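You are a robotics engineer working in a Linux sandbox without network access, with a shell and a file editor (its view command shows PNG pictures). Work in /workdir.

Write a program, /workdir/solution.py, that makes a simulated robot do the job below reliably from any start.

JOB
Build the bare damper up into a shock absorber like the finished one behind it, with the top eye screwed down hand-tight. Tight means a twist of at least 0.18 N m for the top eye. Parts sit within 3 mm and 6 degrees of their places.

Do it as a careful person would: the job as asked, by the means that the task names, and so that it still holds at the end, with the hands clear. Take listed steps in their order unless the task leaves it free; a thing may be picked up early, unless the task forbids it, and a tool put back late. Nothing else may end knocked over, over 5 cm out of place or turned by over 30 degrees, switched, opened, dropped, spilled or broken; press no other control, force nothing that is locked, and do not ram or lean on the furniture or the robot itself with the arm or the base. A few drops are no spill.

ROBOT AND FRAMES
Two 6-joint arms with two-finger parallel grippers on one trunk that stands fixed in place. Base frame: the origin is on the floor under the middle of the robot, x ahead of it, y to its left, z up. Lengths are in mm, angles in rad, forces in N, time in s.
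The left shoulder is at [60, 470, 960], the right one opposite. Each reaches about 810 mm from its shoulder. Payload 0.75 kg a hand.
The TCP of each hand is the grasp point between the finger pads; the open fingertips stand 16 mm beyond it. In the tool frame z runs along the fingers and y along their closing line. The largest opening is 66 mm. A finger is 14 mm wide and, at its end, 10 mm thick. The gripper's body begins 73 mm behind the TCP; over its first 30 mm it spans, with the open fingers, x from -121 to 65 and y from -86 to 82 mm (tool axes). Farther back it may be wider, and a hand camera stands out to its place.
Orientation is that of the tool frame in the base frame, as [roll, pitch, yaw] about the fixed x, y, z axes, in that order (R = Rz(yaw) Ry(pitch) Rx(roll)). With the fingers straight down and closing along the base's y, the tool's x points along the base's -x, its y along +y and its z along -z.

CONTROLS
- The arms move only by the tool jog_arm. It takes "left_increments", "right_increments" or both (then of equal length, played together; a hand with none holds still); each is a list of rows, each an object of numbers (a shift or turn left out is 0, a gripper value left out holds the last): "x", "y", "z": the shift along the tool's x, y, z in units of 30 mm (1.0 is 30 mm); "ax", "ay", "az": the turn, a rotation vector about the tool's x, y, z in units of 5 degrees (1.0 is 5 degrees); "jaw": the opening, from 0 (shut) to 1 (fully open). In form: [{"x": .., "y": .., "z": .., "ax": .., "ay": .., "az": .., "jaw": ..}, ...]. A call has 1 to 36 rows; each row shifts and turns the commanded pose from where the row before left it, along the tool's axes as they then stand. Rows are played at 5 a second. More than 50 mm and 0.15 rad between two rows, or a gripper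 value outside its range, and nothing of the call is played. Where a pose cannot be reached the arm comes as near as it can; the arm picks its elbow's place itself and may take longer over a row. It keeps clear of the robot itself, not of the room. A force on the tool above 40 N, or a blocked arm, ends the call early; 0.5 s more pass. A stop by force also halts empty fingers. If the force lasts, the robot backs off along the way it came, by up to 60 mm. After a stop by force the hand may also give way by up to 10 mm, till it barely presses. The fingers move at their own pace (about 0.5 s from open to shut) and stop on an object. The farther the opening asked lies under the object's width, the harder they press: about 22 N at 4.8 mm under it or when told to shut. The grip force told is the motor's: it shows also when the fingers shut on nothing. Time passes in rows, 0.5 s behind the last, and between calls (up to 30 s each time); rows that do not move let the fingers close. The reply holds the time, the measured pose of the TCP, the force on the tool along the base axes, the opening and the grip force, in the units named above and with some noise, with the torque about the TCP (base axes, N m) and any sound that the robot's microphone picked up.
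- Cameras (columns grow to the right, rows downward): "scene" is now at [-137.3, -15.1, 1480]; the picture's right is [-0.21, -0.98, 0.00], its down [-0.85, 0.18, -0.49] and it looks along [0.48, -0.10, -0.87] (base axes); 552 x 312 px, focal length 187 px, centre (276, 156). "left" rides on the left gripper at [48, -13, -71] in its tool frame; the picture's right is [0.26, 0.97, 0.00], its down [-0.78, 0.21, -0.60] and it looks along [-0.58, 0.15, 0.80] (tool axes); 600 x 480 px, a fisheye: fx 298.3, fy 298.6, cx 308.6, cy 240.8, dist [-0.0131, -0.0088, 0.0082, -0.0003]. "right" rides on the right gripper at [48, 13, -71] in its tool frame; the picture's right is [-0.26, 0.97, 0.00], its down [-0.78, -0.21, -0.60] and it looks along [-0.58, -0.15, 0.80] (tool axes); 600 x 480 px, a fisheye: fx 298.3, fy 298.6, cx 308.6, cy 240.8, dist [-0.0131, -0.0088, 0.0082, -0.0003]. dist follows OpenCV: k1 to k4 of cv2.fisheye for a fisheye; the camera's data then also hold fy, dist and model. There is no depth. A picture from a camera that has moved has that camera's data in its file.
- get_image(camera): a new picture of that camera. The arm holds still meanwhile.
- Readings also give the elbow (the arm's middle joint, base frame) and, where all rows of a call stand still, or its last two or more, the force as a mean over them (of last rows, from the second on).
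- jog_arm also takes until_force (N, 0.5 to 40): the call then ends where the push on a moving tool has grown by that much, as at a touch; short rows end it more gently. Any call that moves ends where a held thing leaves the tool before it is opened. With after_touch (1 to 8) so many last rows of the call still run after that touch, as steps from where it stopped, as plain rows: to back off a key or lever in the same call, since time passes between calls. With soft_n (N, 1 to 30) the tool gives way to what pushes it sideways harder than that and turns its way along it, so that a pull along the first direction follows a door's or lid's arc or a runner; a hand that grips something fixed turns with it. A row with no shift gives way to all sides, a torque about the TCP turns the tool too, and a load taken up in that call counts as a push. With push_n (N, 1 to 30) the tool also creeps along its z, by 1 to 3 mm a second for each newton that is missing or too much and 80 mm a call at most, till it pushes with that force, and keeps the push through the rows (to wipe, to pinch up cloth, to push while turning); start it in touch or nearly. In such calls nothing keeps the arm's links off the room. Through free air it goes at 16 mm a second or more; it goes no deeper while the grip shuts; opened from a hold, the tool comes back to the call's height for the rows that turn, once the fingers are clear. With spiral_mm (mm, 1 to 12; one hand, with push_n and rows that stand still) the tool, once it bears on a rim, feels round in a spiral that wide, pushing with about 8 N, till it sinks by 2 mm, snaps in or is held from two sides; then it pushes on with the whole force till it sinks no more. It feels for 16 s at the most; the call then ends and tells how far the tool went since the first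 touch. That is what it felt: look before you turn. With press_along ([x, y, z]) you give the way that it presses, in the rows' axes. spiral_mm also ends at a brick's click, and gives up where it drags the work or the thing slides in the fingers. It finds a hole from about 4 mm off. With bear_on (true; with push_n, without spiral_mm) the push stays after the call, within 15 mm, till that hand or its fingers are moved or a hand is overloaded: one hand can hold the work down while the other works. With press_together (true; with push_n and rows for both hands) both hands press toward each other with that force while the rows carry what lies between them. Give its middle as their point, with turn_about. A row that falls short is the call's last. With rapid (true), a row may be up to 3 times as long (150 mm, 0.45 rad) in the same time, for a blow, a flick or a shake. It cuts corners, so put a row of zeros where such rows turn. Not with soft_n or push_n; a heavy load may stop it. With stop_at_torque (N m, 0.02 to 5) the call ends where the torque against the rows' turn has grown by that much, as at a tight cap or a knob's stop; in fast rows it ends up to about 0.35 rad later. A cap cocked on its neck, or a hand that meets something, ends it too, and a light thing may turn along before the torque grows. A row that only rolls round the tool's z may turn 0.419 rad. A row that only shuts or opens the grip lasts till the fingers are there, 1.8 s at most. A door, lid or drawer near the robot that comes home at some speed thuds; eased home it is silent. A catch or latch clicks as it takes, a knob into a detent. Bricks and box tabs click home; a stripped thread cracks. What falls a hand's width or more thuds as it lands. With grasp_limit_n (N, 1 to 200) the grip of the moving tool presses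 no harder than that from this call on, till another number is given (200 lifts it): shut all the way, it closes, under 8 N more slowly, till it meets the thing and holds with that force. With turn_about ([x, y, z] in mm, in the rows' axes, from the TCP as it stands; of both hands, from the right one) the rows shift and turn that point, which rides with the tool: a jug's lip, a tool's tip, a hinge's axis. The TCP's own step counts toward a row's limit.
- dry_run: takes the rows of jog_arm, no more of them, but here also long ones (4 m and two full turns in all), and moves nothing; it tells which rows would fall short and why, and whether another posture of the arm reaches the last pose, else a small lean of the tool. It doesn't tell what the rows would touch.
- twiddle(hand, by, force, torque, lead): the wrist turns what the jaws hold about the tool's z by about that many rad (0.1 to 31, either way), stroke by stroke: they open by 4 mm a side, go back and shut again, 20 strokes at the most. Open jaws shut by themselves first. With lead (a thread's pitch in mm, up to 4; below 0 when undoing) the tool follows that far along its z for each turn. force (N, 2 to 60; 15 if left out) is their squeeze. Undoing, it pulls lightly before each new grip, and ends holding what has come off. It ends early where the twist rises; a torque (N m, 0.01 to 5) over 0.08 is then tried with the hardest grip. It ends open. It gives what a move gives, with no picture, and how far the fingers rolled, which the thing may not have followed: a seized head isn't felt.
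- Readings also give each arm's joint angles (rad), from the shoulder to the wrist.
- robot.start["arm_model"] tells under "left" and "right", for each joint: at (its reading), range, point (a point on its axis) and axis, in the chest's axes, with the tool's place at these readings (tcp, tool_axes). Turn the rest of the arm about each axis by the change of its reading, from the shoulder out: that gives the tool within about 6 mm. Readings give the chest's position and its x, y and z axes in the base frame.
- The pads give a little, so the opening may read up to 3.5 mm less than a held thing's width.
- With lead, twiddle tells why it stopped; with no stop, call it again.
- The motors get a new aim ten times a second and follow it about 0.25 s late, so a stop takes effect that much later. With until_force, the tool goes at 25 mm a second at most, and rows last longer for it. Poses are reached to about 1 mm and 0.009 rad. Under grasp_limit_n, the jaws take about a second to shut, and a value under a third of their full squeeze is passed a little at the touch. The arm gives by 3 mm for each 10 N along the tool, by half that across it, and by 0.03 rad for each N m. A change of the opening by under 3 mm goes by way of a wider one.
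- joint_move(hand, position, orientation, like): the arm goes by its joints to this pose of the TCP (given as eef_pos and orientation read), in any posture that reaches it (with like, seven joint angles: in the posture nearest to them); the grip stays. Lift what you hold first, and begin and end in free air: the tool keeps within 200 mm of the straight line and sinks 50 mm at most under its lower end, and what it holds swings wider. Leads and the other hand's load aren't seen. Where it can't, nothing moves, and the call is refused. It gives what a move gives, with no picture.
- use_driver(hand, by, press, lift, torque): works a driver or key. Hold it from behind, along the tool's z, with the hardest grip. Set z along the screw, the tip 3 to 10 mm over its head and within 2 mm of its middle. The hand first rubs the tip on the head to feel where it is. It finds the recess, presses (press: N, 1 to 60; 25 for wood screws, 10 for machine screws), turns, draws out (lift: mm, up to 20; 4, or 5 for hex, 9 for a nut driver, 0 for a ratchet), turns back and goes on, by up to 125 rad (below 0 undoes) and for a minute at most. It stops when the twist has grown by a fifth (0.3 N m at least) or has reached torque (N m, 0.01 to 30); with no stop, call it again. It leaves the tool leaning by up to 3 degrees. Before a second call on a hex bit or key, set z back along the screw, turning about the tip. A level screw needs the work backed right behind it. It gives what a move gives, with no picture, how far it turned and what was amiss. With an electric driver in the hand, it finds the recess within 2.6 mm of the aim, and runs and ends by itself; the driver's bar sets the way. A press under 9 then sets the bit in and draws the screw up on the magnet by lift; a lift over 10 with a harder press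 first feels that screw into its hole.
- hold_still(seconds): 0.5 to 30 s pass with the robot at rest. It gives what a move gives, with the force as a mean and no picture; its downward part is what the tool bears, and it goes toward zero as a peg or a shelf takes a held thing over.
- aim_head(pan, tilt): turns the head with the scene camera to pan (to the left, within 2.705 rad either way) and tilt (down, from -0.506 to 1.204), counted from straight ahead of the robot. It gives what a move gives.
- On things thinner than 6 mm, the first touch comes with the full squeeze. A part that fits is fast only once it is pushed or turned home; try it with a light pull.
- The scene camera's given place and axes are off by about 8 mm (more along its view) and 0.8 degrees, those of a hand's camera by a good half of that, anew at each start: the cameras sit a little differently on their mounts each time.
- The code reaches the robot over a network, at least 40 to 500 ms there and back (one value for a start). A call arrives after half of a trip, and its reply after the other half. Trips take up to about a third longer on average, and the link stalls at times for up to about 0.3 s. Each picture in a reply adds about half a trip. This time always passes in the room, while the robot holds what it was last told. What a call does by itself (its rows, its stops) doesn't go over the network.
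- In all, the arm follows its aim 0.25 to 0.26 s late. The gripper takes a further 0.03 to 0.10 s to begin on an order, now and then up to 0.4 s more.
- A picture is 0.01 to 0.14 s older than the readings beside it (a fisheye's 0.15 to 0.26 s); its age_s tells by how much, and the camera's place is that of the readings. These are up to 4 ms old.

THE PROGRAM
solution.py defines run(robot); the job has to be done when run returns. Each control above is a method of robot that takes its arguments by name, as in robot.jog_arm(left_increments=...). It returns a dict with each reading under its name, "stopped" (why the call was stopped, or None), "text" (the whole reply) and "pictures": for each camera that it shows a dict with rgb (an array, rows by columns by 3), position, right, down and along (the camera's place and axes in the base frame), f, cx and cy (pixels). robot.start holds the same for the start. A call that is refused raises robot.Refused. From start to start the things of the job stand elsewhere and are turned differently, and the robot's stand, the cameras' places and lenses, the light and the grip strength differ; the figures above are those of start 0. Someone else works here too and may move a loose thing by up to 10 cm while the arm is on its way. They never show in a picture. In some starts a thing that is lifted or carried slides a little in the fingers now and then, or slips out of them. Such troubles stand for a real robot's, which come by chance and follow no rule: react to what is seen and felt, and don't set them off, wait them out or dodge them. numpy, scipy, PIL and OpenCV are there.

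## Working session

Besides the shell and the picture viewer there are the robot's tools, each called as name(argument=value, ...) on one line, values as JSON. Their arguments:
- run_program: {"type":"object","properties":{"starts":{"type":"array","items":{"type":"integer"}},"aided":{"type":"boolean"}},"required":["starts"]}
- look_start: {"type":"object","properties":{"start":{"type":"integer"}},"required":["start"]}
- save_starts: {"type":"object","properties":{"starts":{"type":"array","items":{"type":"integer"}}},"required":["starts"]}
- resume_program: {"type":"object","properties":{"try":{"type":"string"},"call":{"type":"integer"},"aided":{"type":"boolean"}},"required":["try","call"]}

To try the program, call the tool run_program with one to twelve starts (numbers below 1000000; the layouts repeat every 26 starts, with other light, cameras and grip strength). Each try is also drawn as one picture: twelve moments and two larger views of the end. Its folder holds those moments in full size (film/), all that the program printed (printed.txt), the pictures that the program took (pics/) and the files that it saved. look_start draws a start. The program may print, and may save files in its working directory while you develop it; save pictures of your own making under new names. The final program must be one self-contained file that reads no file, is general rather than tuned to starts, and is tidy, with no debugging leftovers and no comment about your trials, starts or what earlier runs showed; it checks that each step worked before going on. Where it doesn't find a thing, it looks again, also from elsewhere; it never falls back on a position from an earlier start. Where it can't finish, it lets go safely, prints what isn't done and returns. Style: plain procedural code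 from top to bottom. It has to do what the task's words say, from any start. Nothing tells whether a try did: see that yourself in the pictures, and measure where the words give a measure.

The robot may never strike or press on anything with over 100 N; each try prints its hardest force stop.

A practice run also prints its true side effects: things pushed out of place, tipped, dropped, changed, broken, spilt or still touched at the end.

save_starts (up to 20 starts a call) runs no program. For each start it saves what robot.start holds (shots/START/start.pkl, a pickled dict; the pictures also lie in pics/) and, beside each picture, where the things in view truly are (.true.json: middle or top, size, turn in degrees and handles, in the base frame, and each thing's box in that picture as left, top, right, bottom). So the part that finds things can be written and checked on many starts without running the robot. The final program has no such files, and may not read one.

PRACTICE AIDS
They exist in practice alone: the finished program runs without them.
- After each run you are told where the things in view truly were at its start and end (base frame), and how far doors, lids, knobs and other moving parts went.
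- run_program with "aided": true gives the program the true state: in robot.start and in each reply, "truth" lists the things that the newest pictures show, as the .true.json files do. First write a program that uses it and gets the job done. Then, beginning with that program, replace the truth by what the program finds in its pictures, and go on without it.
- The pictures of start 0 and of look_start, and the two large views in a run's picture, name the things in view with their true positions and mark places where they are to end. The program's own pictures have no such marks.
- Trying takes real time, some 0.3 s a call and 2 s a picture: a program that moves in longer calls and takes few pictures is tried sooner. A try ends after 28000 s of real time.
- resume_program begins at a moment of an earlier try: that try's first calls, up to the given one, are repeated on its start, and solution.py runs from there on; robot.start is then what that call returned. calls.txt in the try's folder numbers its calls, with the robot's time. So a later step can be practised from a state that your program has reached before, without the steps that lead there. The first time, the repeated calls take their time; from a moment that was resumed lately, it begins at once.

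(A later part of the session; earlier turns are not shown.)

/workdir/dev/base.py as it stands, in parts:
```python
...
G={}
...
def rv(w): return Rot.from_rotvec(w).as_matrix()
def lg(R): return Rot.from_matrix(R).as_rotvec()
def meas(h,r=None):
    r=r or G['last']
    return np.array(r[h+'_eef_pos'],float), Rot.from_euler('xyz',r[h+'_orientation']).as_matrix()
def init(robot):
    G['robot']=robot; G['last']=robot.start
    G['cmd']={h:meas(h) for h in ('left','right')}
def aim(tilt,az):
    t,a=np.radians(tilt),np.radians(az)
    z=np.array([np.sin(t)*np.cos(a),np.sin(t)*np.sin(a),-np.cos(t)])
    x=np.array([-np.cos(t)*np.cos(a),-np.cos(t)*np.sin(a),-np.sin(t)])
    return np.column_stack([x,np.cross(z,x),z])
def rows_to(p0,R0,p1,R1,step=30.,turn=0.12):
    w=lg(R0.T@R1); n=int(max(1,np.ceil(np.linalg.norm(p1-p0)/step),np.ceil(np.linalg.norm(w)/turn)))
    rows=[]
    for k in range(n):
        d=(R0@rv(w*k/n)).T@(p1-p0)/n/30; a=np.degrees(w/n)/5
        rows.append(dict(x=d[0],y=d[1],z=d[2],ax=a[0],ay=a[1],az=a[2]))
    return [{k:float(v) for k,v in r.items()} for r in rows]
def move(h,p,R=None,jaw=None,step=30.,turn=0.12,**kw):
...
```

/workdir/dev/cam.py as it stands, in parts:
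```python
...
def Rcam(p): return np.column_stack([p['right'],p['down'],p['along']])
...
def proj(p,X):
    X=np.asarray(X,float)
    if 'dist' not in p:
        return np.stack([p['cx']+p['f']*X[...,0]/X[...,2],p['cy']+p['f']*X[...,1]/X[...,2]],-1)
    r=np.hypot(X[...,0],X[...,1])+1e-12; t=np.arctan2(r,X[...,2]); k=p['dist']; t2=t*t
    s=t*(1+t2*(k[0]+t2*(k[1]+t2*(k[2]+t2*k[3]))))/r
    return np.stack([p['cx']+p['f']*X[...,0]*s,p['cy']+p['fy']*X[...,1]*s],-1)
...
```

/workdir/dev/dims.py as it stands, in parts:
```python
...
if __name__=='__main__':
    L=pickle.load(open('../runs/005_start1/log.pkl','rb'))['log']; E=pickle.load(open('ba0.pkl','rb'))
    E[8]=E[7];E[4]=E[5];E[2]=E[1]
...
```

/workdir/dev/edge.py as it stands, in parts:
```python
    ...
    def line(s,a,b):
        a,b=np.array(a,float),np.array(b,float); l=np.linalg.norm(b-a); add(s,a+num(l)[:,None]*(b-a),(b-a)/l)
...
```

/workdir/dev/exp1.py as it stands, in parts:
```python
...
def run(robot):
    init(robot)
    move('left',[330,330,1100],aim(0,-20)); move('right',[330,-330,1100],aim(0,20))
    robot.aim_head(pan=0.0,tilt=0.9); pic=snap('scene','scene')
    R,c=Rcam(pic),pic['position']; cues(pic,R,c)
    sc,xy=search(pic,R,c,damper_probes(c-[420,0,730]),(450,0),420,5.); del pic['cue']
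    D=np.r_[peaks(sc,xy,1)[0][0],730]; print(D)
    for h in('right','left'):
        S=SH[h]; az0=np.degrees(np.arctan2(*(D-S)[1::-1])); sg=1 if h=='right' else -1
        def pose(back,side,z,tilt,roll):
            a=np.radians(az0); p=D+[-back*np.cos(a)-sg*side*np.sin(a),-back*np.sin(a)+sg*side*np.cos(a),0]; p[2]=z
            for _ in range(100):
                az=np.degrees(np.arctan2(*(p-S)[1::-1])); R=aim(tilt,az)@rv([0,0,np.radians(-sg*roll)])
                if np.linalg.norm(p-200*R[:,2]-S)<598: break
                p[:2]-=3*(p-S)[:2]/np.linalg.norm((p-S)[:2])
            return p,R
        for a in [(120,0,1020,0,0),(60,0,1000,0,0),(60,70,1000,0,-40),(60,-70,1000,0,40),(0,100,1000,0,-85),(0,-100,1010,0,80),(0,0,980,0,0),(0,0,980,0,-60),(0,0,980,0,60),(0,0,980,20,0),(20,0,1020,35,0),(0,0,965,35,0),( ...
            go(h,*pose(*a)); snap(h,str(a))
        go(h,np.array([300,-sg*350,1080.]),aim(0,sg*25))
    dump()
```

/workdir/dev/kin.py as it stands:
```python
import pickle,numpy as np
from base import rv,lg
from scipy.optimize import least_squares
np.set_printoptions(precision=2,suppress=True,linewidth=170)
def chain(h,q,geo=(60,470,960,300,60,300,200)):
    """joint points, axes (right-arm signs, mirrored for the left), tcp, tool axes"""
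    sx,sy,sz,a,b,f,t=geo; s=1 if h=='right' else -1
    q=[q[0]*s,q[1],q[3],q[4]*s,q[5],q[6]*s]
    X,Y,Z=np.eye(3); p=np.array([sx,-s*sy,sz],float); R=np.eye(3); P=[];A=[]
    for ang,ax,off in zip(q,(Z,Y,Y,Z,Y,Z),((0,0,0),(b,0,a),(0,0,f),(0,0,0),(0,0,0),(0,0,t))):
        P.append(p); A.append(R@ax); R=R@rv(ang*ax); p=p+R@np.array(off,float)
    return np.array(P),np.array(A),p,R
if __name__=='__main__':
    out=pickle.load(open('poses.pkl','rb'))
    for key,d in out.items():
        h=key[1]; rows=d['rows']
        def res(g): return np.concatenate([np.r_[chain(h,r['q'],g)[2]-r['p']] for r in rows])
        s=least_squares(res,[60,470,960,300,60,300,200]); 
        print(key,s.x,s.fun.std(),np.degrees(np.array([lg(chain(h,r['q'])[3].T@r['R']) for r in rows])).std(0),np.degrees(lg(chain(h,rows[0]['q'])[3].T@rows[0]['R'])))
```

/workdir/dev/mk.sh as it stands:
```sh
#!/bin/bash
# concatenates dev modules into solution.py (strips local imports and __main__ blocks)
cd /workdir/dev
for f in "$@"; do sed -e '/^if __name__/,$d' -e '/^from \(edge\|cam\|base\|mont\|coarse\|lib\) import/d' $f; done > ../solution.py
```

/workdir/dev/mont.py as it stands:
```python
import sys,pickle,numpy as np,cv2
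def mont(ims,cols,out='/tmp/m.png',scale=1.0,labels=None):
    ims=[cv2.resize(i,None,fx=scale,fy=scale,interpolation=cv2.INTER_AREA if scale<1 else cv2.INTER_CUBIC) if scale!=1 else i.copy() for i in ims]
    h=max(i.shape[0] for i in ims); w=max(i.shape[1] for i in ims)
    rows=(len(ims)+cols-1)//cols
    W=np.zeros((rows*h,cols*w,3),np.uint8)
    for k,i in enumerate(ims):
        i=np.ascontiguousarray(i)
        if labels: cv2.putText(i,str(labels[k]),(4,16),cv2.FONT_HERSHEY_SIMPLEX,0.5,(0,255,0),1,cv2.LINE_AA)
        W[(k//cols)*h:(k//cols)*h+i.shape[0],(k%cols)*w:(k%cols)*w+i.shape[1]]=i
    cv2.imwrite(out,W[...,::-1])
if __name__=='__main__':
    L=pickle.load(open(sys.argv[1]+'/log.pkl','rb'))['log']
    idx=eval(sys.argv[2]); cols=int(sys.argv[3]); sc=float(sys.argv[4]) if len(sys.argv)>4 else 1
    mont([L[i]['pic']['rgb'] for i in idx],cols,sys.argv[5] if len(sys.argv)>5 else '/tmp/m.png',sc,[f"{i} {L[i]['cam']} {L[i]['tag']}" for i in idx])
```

```bash
cd /workdir
cd dev; cat > kin4.py <<'EOF'
from kin import *
out=pickle.load(open('poses.pkl','rb'))
for key in [(1,'left'),(5,'right'),(20,'left')]:
    d=out[key]; h=key[1]; print(key); qp=None
    for r in d['rows'][:15]:
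        P,A,p,R=chain(h,r['q']); J=np.vstack([np.cross(A,p-P).T,A.T]); e=np.r_[r['cmd'][0]-p,lg(r['cmd'][1]@R.T)]
        s=1 if h=='right' else -1
        q=np.array(r['q'])[[0,1,3,4,5,6]]*[s,1,1,s,1,s]
        print(np.round(1000*np.linalg.solve(J,e)).astype(int),'moved',np.round(1000*(q-qp)).astype(int) if qp is not None else '',r['cmd'][0]-p,r['F']); qp=q
EOF
python3 kin4.py
```

```text
(1, 'left')
[ -2  26 -48   2  23   7] moved  [ 2.38 -4.88  1.68] [-7.4, 11.6, -4.9]
[ -4  20 -42   2  21   3] moved [   2  262 -394    0  133    4] [-0.25 -2.73  1.36] [-9.9, 15.6, -5.4]
[ -6   1  -6   0   2 -14] moved [-122   33  -61    2   31 -681] [-2.77 -1.63  1.53] [-3.5, 7.9, -2.0]
[ 1  1 -5  2 -1 12] moved [ 241    0   -2   -2    4 1370] [1.52 0.   0.94] [-11.1, 14.7, -5.6]
[ 1 -4  5 -3  1 -4] moved [ -283   -17    31     5   -21 -2166] [-0.55  0.76  0.7 ] [1.1, -1.8, 2.7]
[ 2 -2  3  3 -4  8] moved [ 318   -7  -24   -6   35 2868] [ 1.51  0.82 -0.09] [-2.6, 2.9, 1.1]
[ -4  -2   8   0  -4 -10] moved [ -154    56    -7     3   -54 -1378] [-1.95 -0.7  -1.42] [1.1, -0.1, 0.8]
[ -4 -17  20   0  -7  -9] moved [    0    15   -11     0     3 -1048] [-2.57  0.34  3.69] [7.1, -11.5, 4.4]
[ -4 -19  20   2 -14   5] moved [   0    2    0   -2    7 2080] [-1.53 -0.64  4.79] [-5.8, 10.5, -4.5]
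[ -4 -32  26   0 -20  -7] moved [    0   -24   105     2  -417 -1035] [-2.19 -0.77 12.18] [6.8, -9.9, 0.6]
[ -1 -21  12   3 -10   3] moved [  -3 -339  532   -3 -462  -10] [-0.79  1.49  8.96] [5.7, -11.5, 2.2]
[ -2   6  15   5 -13   0] moved [   1   77    9   -2 -112    3] [-0.68  0.52 -7.91] [0.6, -1.6, 2.6]
[ -1 -17  10  -2   0  -2] moved [  -1 -149  222    7  202    2] [-1.88  1.83  5.26] [6.1, -10.1, 0.2]
[  1 -13   8  -5  -5   3] moved [  -2  -89  276    3 -183   -5] [-0.52  0.75  4.16] [4.8, -10.1, -1.0]
[  3 -15  18   7 -19  -7] moved [  -2 -115  298  -12 -527   10] [0.54 3.11 3.01] [3.4, -7.8, -2.5]
(5, 'right')
[  2   1 -10   2   5  -9] moved  [-0.64  1.54  2.8 ] [-5.0, -9.8, -3.9]
[  1  -1 -10   0   6  -5] moved [   1  262 -363    2  101   -4] [-0.2   0.65  3.2 ] [-7.1, -12.7, -4.2]
[ 5 -4  1  0 -3 10] moved [129  29 -56   0  28 683] [-2.56  1.2   1.7 ] [-4.7, -12.8, -3.3]
[-1  1 -8 -2  4 -9] moved [ -261    -5     9     2    -6 -1377] [0.96 0.2  1.75] [-9.2, -12.7, -3.3]
[  3   4 -12   0  11  14] moved [ 300  127 -231   -2   98 2159] [-1.81  0.13  1.53] [-4.8, -16.5, -5.8]
[-2 -1  0 -2  1 -7] moved [ -335     0   -38     2    40 -2859] [ 1.13 -1.3   0.45] [-8.6, -9.4, -2.7]
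[  4 -10  20   2 -12   7] moved [ 164   60  -12   -4  -45 1382] [-2.53  0.71 -0.11] [-6.1, -12.4, -3.3]
[  4 -18  32  -2 -12  10] moved [   0    7  -11    4    0 1044] [-2.6  -1.11  0.55] [3.4, 6.4, 2.5]
[  4 -23  40   3 -16 -10] moved [    0     5    -7    -5     3 -2074] [-3.68 -1.05  1.29] [2.7, 4.0, 2.5]
[  4 -26  13   0  -4   3] moved [   0 -243  510    3 -598 1034] [-3.01 -0.82 11.04] [8.1, 13.9, 0.8]
[  4 -21  11   2 -10   2] moved [   0 -265  366   -2 -361    1] [-3.06 -0.46  8.19] [5.0, 10.4, 1.8]
[  2   3  12   2 -11  -2] moved [   2   84   18    0 -126    4] [-1.75 -0.38 -5.62] [2.0, 0.5, 2.7]
[  2 -24  20   2  -2   2] moved [   0 -133  173    0  232   -4] [-3.5  -3.93  4.7 ] [5.3, 8.6, -0.7]
[  1 -19  16   5  -8  -5] moved [   1  -78  254   -3 -171    7] [-2.33 -2.06  3.69] [4.9, 7.4, -1.1]
[  1 -16  13  25  -9 -25] moved [   0 -112  292  -21 -527   21] [-2.48 -1.23  3.77] [3.9, 6.8, -1.8]
(20, 'left')
[-2  6 -8  0 -1  5] moved  [-0.15 -2.16 -0.74] [-6.5, 11.1, -3.9]
[ -2 -15  34   0 -22   5] moved [   0  185 -271    0   86    0] [-1.26 -0.13 -1.4 ] [-5.8, 13.2, -3.8]
[ -2 -34  26  -2 -12  -9] moved [-120    2   39    2  -25 -684] [-2.35  1.54 11.04] [5.1, -10.6, 0.9]
[  6  -5  15  -2 -10   7] moved [ 232  -28    9    0    0 1380] [ 2.38  1.67 -1.63] [-9.0, 12.9, -3.9]
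[ -4 -10  19  -3 -10  -9] moved [ -265    10   -13     1     4 -2166] [-3.02 -0.15  0.03] [-5.7, 15.1, -4.6]
[  6 -10  15   0  -4   7] moved [ 300   -5  -22   -3   24 2864] [1.73 3.14 0.92] [3.2, -6.5, 3.1]
[ -6 -21  51   2 -28  -7] moved [ -143    68   -39    -2   -29 -1382] [-3.37 -0.08 -3.  ] [-6.6, 13.1, -3.6]
[ -6 -35  71   2 -38  -7] moved [    0    12   -17     0     8 -1047] [-3.77  0.69 -1.27] [1.1, -3.3, 2.0]
[ -4 -40  80  -2 -43  10] moved [  -2    4   -7    4    4 2077] [-3.55  1.01 -1.08] [-5.1, 12.1, -3.3]
[ -4 -40  60   5 -34  -5] moved [    0    14    35    -7  -386 -1032] [-2.32  0.97  5.94] [5.3, -8.2, 2.3]
[ -2 -29  21  -2 -15  -2] moved [  -2 -315  530    7 -468   -3] [-2.66  1.54 11.26] [7.6, -13.0, 1.3]
[ -2  -3  21  -2 -16  -2] moved [   0   76    7    0 -108    0] [-2.12  0.45 -5.03] [0.0, 2.7, 2.8]
[  0 -23  13  -2   0   2] moved [  -2 -161  252    0  183   -4] [-1.75  2.49  8.15] [6.0, -9.2, -0.2]
[  0 -29  15  -2   0   2] moved [   0  -89  289    0 -197    0] [-1.76  2.62  9.57] [4.7, -9.5, -2.2]
[  3 -22  15 -18 -10  22] moved [  -3 -129  320   17 -537  -21] [-0.72  2.12  6.79] [5.0, -6.1, -1.9]
```

```bash
cd /workdir/dev; cat > exp2.py <<'EOF'
np.set_printoptions(precision=1,suppress=True,linewidth=170)
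SH={'left':np.array([60,470,960.]),'right':np.array([60,-470,960.])}
def path(h,poses,step=30,**kw):
    p0,R0=G['cmd'][h]; rows=[]
    for p,R,st in poses:
        rows+=rows_to(p0,R0,p,R,st); p0,R0=p,R
    r=G['robot'].jog_arm(**{h+'_increments':rows},**kw); G['last']=r; G['cmd'][h]=(p0,R0)
    if r['stopped'] or any('out of reach' in k for k in r): print('trouble',r['stopped'])
def err(h,p,R):
    _,_,pm,Rm=chain(h,G['last'][h+'_joint angles']); return np.r_[p-pm,lg(R@Rm.T)]
def show(tag,h,p,R,A):
    e=err(h,p,R); print(tag,A.T@e[:3],np.degrees(A.T@e[3:]),A.T@G['last'][h+'_contact_force'],'eef-fk',meas(h)[0]-(p-e[:3]))
def run(robot):
    init(robot)
    move('left',[300,380,1100],aim(0,-20)); h='right'
    for p,tilt in (([330,-150,1040],25),([400,-30,1040],25)):
        p=np.array(p,float); az=np.degrees(np.arctan2(*(p-SH[h])[1::-1])); R=aim(tilt,az); A=rv([0,0,np.radians(az)])
        move(h,p+[0,0,30],R); move(h,p,R); show('plain',h,p,R,A)
        for k in range(2): G['last']=robot.hold_still(seconds=1.); show('wait',h,p,R,A)
        b=np.zeros(6)
        for k in range(4):
            b+=err(h,p,R); move(h,p+b[:3],rv(b[3:])@R); show('integ',h,p,R,A)
        b=np.zeros(6)
        for k in range(4):
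            pc,Rc=p+b[:3],rv(b[3:])@R
            path(h,[(pc+A@[0,7,22],Rc,15),(pc+[0,0,12],Rc,8),(pc,Rc,4)]); show('loop',h,p,R,A); b+=err(h,p,R)
        for k in range(1,5):
            move(h,pc-[0,0,15*k],Rc,step=4); show('down',h,p-[0,0,15*k],R,A)
        for k in range(1,3):
            move(h,pc-[0,0,60-15*k],Rc,step=4); show('up',h,p-[0,0,60-15*k],R,A)
EOF
./mk.sh base.py kin.py exp2.py
```

```text
(no output)
```

run_program(starts=[20], aided=true)

```text
start 20: the program ran to its end; ended at 58 s after 37 calls; force stops 0; side effects: none; picture: runs/008_start20/film.png
truly, at the start (base frame, mm): spring collar middle [254.0, -1.0, 739.0], turned 8.0 degrees; yellow bump stop middle [238.0, -95.0, 741.0], turned -58.0 degrees; red shock spring middle [488.0, -141.0, 787.0], turned -161.0 degrees; black spring cap middle [534.0, 53.0, 739.0], turned 114.0 degrees; top eye middle [364.0, 32.0, 754.0], turned -105.0 degrees
truly, at the end (base frame, mm): spring collar middle [254.0, -1.0, 739.0], turned 8.0 degrees; yellow bump stop middle [238.0, -95.0, 741.0], turned -58.0 degrees; red shock spring middle [488.0, -141.0, 787.0], turned -161.0 degrees; black spring cap middle [534.0, 53.0, 739.0], turned 114.0 degrees; top eye middle [364.0, 32.0, 754.0], turned -105.0 degrees
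.3 -0.6  0. ]
wait [-0.1 -2.1  0.2] [-0.2 -0.2 -0.2] [1.4 1.9 1.1] eef-fk [-0.3 -0.8 -0.1]
integ [-0.5  0.9  0.1] [ 0.2 -0.1 -0.1] [ 1.8 -0.6  1.8] eef-fk [ 0.1 -0.6  1.8]
integ [-0.9 -0.8 -0.1] [-0.3  0.  -0. ] [4.7 1.9 1.6] eef-fk [-1.3 -0.6 -0.7]
integ [0.4 0.9 2.4] [ 0.1 -0.3  0.1] [ 7.3 -0.9  1.3] eef-fk [ 0.3  0.  -0.3]
integ [0.3 0.9 1.5] [-0.2 -0.1  0.3] [7.2 0.7 1. ] eef-fk [-1.1  0.5 -0.7]
loop [-0.3 -0.4 -2.5] [-0.3  0.1 -0.3] [2.6 1.  2.8] eef-fk [-0.6  0.5 -0.3]
loop [ 0.1 -0.9 -0. ] [ 0.  -0.1  0.2] [2.7 0.2 3.1] eef-fk [-1.4 -0.1  0.7]
loop [-0.3  1.6 -0.8] [0.1 0.  0.3] [1.7 0.8 3.1] eef-fk [-1.1 -1.   0.8]
loop [ 0.2 -0.8  1. ] [ 0.   0.1 -0.3] [3.2 0.6 2.6] eef-fk [ 1.1 -1.1 -0.8]
down [ 0.4 -0.8 -2.1] [ 0.   0.5 -0.3] [0.7 0.4 3.4] eef-fk [ 0.5 -0.8 -0.8]
down [ 0.6 -0.8 -2. ] [-0.   0.5 -0.2] [0.2 1.5 2.8] eef-fk [ 0.  -1.  -0.5]
down [ 0.4 -0.7 -2.1] [ 0.   0.6 -0.3] [0.6 0.9 2.6] eef-fk [ 0.4 -0.  -0.2]
down [ 0.6  0.1 -2. ] [ 0.   0.5 -0.2] [ 1.  -0.4  3.3] eef-fk [-1.5 -0.4 -0.3]
up [3.7 0.1 9.9] [ 0.  -1.  -0.2] [-1.   0.4 -4.1] eef-fk [-1.5  0.5  1. ]
up [ 2.5  0.1 11.7] [ 0.1 -1.1 -0.3] [ 0.2  1.1 -4.2] eef-fk [-1.5 -0.3 -0.5]
plain [-3.1  2.6  2.2] [-0.3 -0.5  0.2] [7.3 0.2 1.9] eef-fk [ 0.1 -0.3 -0.1]
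wait [-3.1  2.2  3.1] [-0.4 -0.5  0.2] [ 7.7 -0.2  1.8] eef-fk [ 0.6 -1.3  0.3]
wait [-2.8  2.2  3.8] [-0.4 -0.6  0.2] [7.6 0.6 2.3] eef-fk [ 0.7 -1.1  0.9]
integ [-0.8  2.5  5.2] [ 0.2 -0.6  0.1] [13.6 -1.1  2.3] eef-fk [-1.2  0.5  1.4]
integ [ 0.4 -1.2 -0.2] [ 0.2 -0.1 -0.3] [10.6  0.2  0.3] eef-fk [-1.  -0.2 -0.7]
integ [ 0.4 -2.3  0.4] [-0.1 -0.1 -0.3] [13.8  0.5  3.1] eef-fk [-0.7  0.3 -0.2]
integ [ 0.5 -2.1  0.2] [-0.1  0.2 -0.2] [10.8 -0.2  1. ] eef-fk [-0.6  0.5 -0.6]
loop [-0.8 -1.5 -3.5] [-0.1  0.3 -0.1] [1.5 0.  3.2] eef-fk [ 0.2 -0.8 -0.1]
loop [0.8 1.6 3.9] [-0.1 -0.5 -0. ] [ 3.8 -0.5  2.5] eef-fk [0.4 0.7 0.1]
loop [-0.2 -1.4  0.7] [ 0.1 -0.2 -0.1] [6.8 0.5 2.8] eef-fk [-0.3 -0.1 -0.3]
loop [ 0.1 -1.2  1.4] [ 0.  -0.3 -0.1] [5.7 0.3 3.1] eef-fk [ 0.2 -1.   0.6]
down [-0.2 -0.1  0.4] [ 0.  -0.2 -0. ] [6.1 0.4 3.1] eef-fk [-0.2 -0.5 -1.2]
down [-0.1 -0.1  0.4] [ 0.  -0.2 -0. ] [5.9 0.2 2.4] eef-fk [-1.1 -0.2  0.5]
down [-0.9 -0.1 -5. ] [ 0.   0.4 -0.1] [2.4 0.8 2.3] eef-fk [-1.4  0.4 -0.4]
down [ 0.  -0.1 -5.5] [ 0.   0.4 -0.1] [1.4 1.1 3.1] eef-fk [ 0.  -0.5  1.7]
up [ 1.8 -0.1  2.8] [ 0.1 -0.4 -0.2] [-6.1 -0.6 -3.3] eef-fk [ 0.4 -1.9  1.3]
up [ 1.7 -0.1  4.9] [ 0.1 -0.8 -0.2] [-5.1  0.4 -4. ] eef-fk [-0.1 -1.3 -0.6]
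```

```bash
cd /workdir; cat runs/008*/printed.txt | head -22
```

```text
plain [-0.2 -1.3 -0.1] [-0.2 -0.2  0.3] [5.1 0.1 1.8] eef-fk [-0.4 -0.6  0. ]
wait [-0.1 -2.1  0.2] [-0.2 -0.2 -0.2] [2.7 0.8 0.4] eef-fk [-0.3 -0.6  0. ]
wait [-0.1 -2.1  0.2] [-0.2 -0.2 -0.2] [1.4 1.9 1.1] eef-fk [-0.3 -0.8 -0.1]
integ [-0.5  0.9  0.1] [ 0.2 -0.1 -0.1] [ 1.8 -0.6  1.8] eef-fk [ 0.1 -0.6  1.8]
integ [-0.9 -0.8 -0.1] [-0.3  0.  -0. ] [4.7 1.9 1.6] eef-fk [-1.3 -0.6 -0.7]
integ [0.4 0.9 2.4] [ 0.1 -0.3  0.1] [ 7.3 -0.9  1.3] eef-fk [ 0.3  0.  -0.3]
integ [0.3 0.9 1.5] [-0.2 -0.1  0.3] [7.2 0.7 1. ] eef-fk [-1.1  0.5 -0.7]
loop [-0.3 -0.4 -2.5] [-0.3  0.1 -0.3] [2.6 1.  2.8] eef-fk [-0.6  0.5 -0.3]
loop [ 0.1 -0.9 -0. ] [ 0.  -0.1  0.2] [2.7 0.2 3.1] eef-fk [-1.4 -0.1  0.7]
loop [-0.3  1.6 -0.8] [0.1 0.  0.3] [1.7 0.8 3.1] eef-fk [-1.1 -1.   0.8]
loop [ 0.2 -0.8  1. ] [ 0.   0.1 -0.3] [3.2 0.6 2.6] eef-fk [ 1.1 -1.1 -0.8]
down [ 0.4 -0.8 -2.1] [ 0.   0.5 -0.3] [0.7 0.4 3.4] eef-fk [ 0.5 -0.8 -0.8]
down [ 0.6 -0.8 -2. ] [-0.   0.5 -0.2] [0.2 1.5 2.8] eef-fk [ 0.  -1.  -0.5]
down [ 0.4 -0.7 -2.1] [ 0.   0.6 -0.3] [0.6 0.9 2.6] eef-fk [ 0.4 -0.  -0.2]
down [ 0.6  0.1 -2. ] [ 0.   0.5 -0.2] [ 1.  -0.4  3.3] eef-fk [-1.5 -0.4 -0.3]
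up [3.7 0.1 9.9] [ 0.  -1.  -0.2] [-1.   0.4 -4.1] eef-fk [-1.5  0.5  1. ]
up [ 2.5  0.1 11.7] [ 0.1 -1.1 -0.3] [ 0.2  1.1 -4.2] eef-fk [-1.5 -0.3 -0.5]
plain [-3.1  2.6  2.2] [-0.3 -0.5  0.2] [7.3 0.2 1.9] eef-fk [ 0.1 -0.3 -0.1]
wait [-3.1  2.2  3.1] [-0.4 -0.5  0.2] [ 7.7 -0.2  1.8] eef-fk [ 0.6 -1.3  0.3]
wait [-2.8  2.2  3.8] [-0.4 -0.6  0.2] [7.6 0.6 2.3] eef-fk [ 0.7 -1.1  0.9]
integ [-0.8  2.5  5.2] [ 0.2 -0.6  0.1] [13.6 -1.1  2.3] eef-fk [-1.2  0.5  1.4]
integ [ 0.4 -1.2 -0.2] [ 0.2 -0.1 -0.3] [10.6  0.2  0.3] eef-fk [-1.  -0.2 -0.7]
```

```bash
cd /workdir
cd dev; cat > t2.py <<'EOF'
from hand import *
from scipy.optimize import least_squares
L=pickle.load(open('../runs/005_start1/log.pkl','rb'))['log']
e=L[15]; pic=e['pic']; p,R=meas('right',e['read']); Rc,c=Rcam(pic),pic['position']
def uv(x,y): return (180+180-1-((x-1080+.5)/3-.5),240-1-((y+.5)/3-.5))
ob=[((8.3,33,15.5),uv(1380,693)),((-1.5,33,15),uv(1350,690)),((-25,40,-53),uv(1305,487)),((27,50,-53),uv(1488,510)),((48,13,-71),uv(1552,420)),((0,0,-200),uv(1400,130))]
def res(x): return np.r_[np.concatenate([(proj(pic,((rv(x[3:])@R)@np.array(P)+p+x[:3]-c)@Rc)-u)*(0.2 if P[2]==-200 else 1) for P,u in ob]),x/[25,25,25,.08,.08,.08]]
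s=least_squares(res,np.zeros(6)); print(s.x,s.fun)
R2=rv(s.x[3:])@R; p2=p+s.x[:3]
xs,zs=np.meshgrid(np.arange(-150,100,.33),np.arange(-260,30,.33))
X=(np.dstack([xs,0*xs,zs])@R2.T+p2-c)@Rc; u=proj(pic,X).astype(np.float32)
im=cv2.remap(pic['rgb'],u[...,0],u[...,1],cv2.INTER_CUBIC); im=(255*(im/255.)**.6).astype(np.uint8)
for x in range(-140,100,20): cv2.line(im,(int((x+150)/.33),0),(int((x+150)/.33),900),(0,255,0),1); cv2.putText(im,str(x),(int((x+150)/.33),12),0,.4,(255,255,0))
for z in range(-240,30,20): cv2.line(im,(0,int((z+260)/.33)),(900,int((z+260)/.33)),(0,255,0),1); cv2.putText(im,str(z),(0,int((z+260)/.33)),0,.4,(255,255,0))
mont([im],1)
EOF
python3 t2.py
```

```text
[-47.97   4.58  -4.46  -0.19   0.09  -0.09] [-1.46 -0.28 -0.71  0.13  0.74  1.01 -0.01  1.49  1.8  -3.67 -2.02  5.72 -1.92  0.18 -0.18 -2.37  1.1  -1.07]
```

View /tmp/m.png

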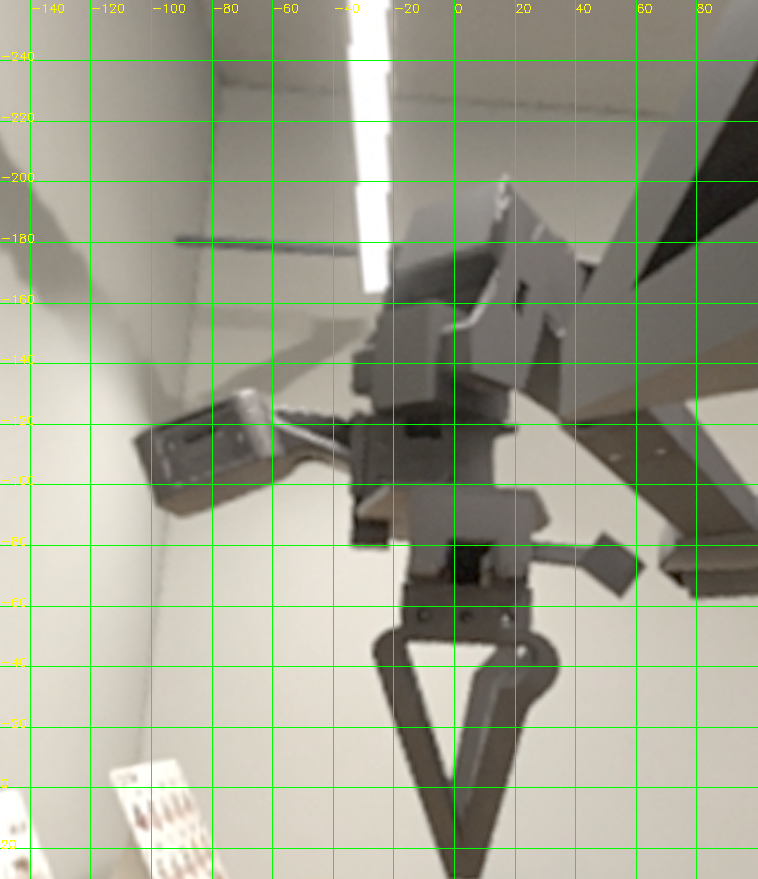

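```bash
cd /workdir; ls; ls dev; wc -l dev/*.py
```

```text
dev
pics
runs
shots
solution.py
start0
ba0.pkl
ba0.py
base.py
cam.py
coarse.py
dims.py
edge.py
exp1.py
exp2.py
fing.py
fing2.py
hand.py
kin.py
kin2.py
kin3.py
kin4.py
mk.sh
mont.py
poses.pkl
t1.py
t2.py
   26 dev/ba0.py
   49 dev/base.py
   21 dev/cam.py
   56 dev/coarse.py
   56 dev/dims.py
  108 dev/edge.py
   25 dev/exp1.py
   30 dev/exp2.py
   30 dev/fing.py
   47 dev/fing2.py
   60 dev/hand.py
   19 dev/kin.py
   37 dev/kin2.py
    7 dev/kin3.py
    9 dev/kin4.py
   15 dev/mont.py
   15 dev/t1.py
   15 dev/t2.py
  625 total
```

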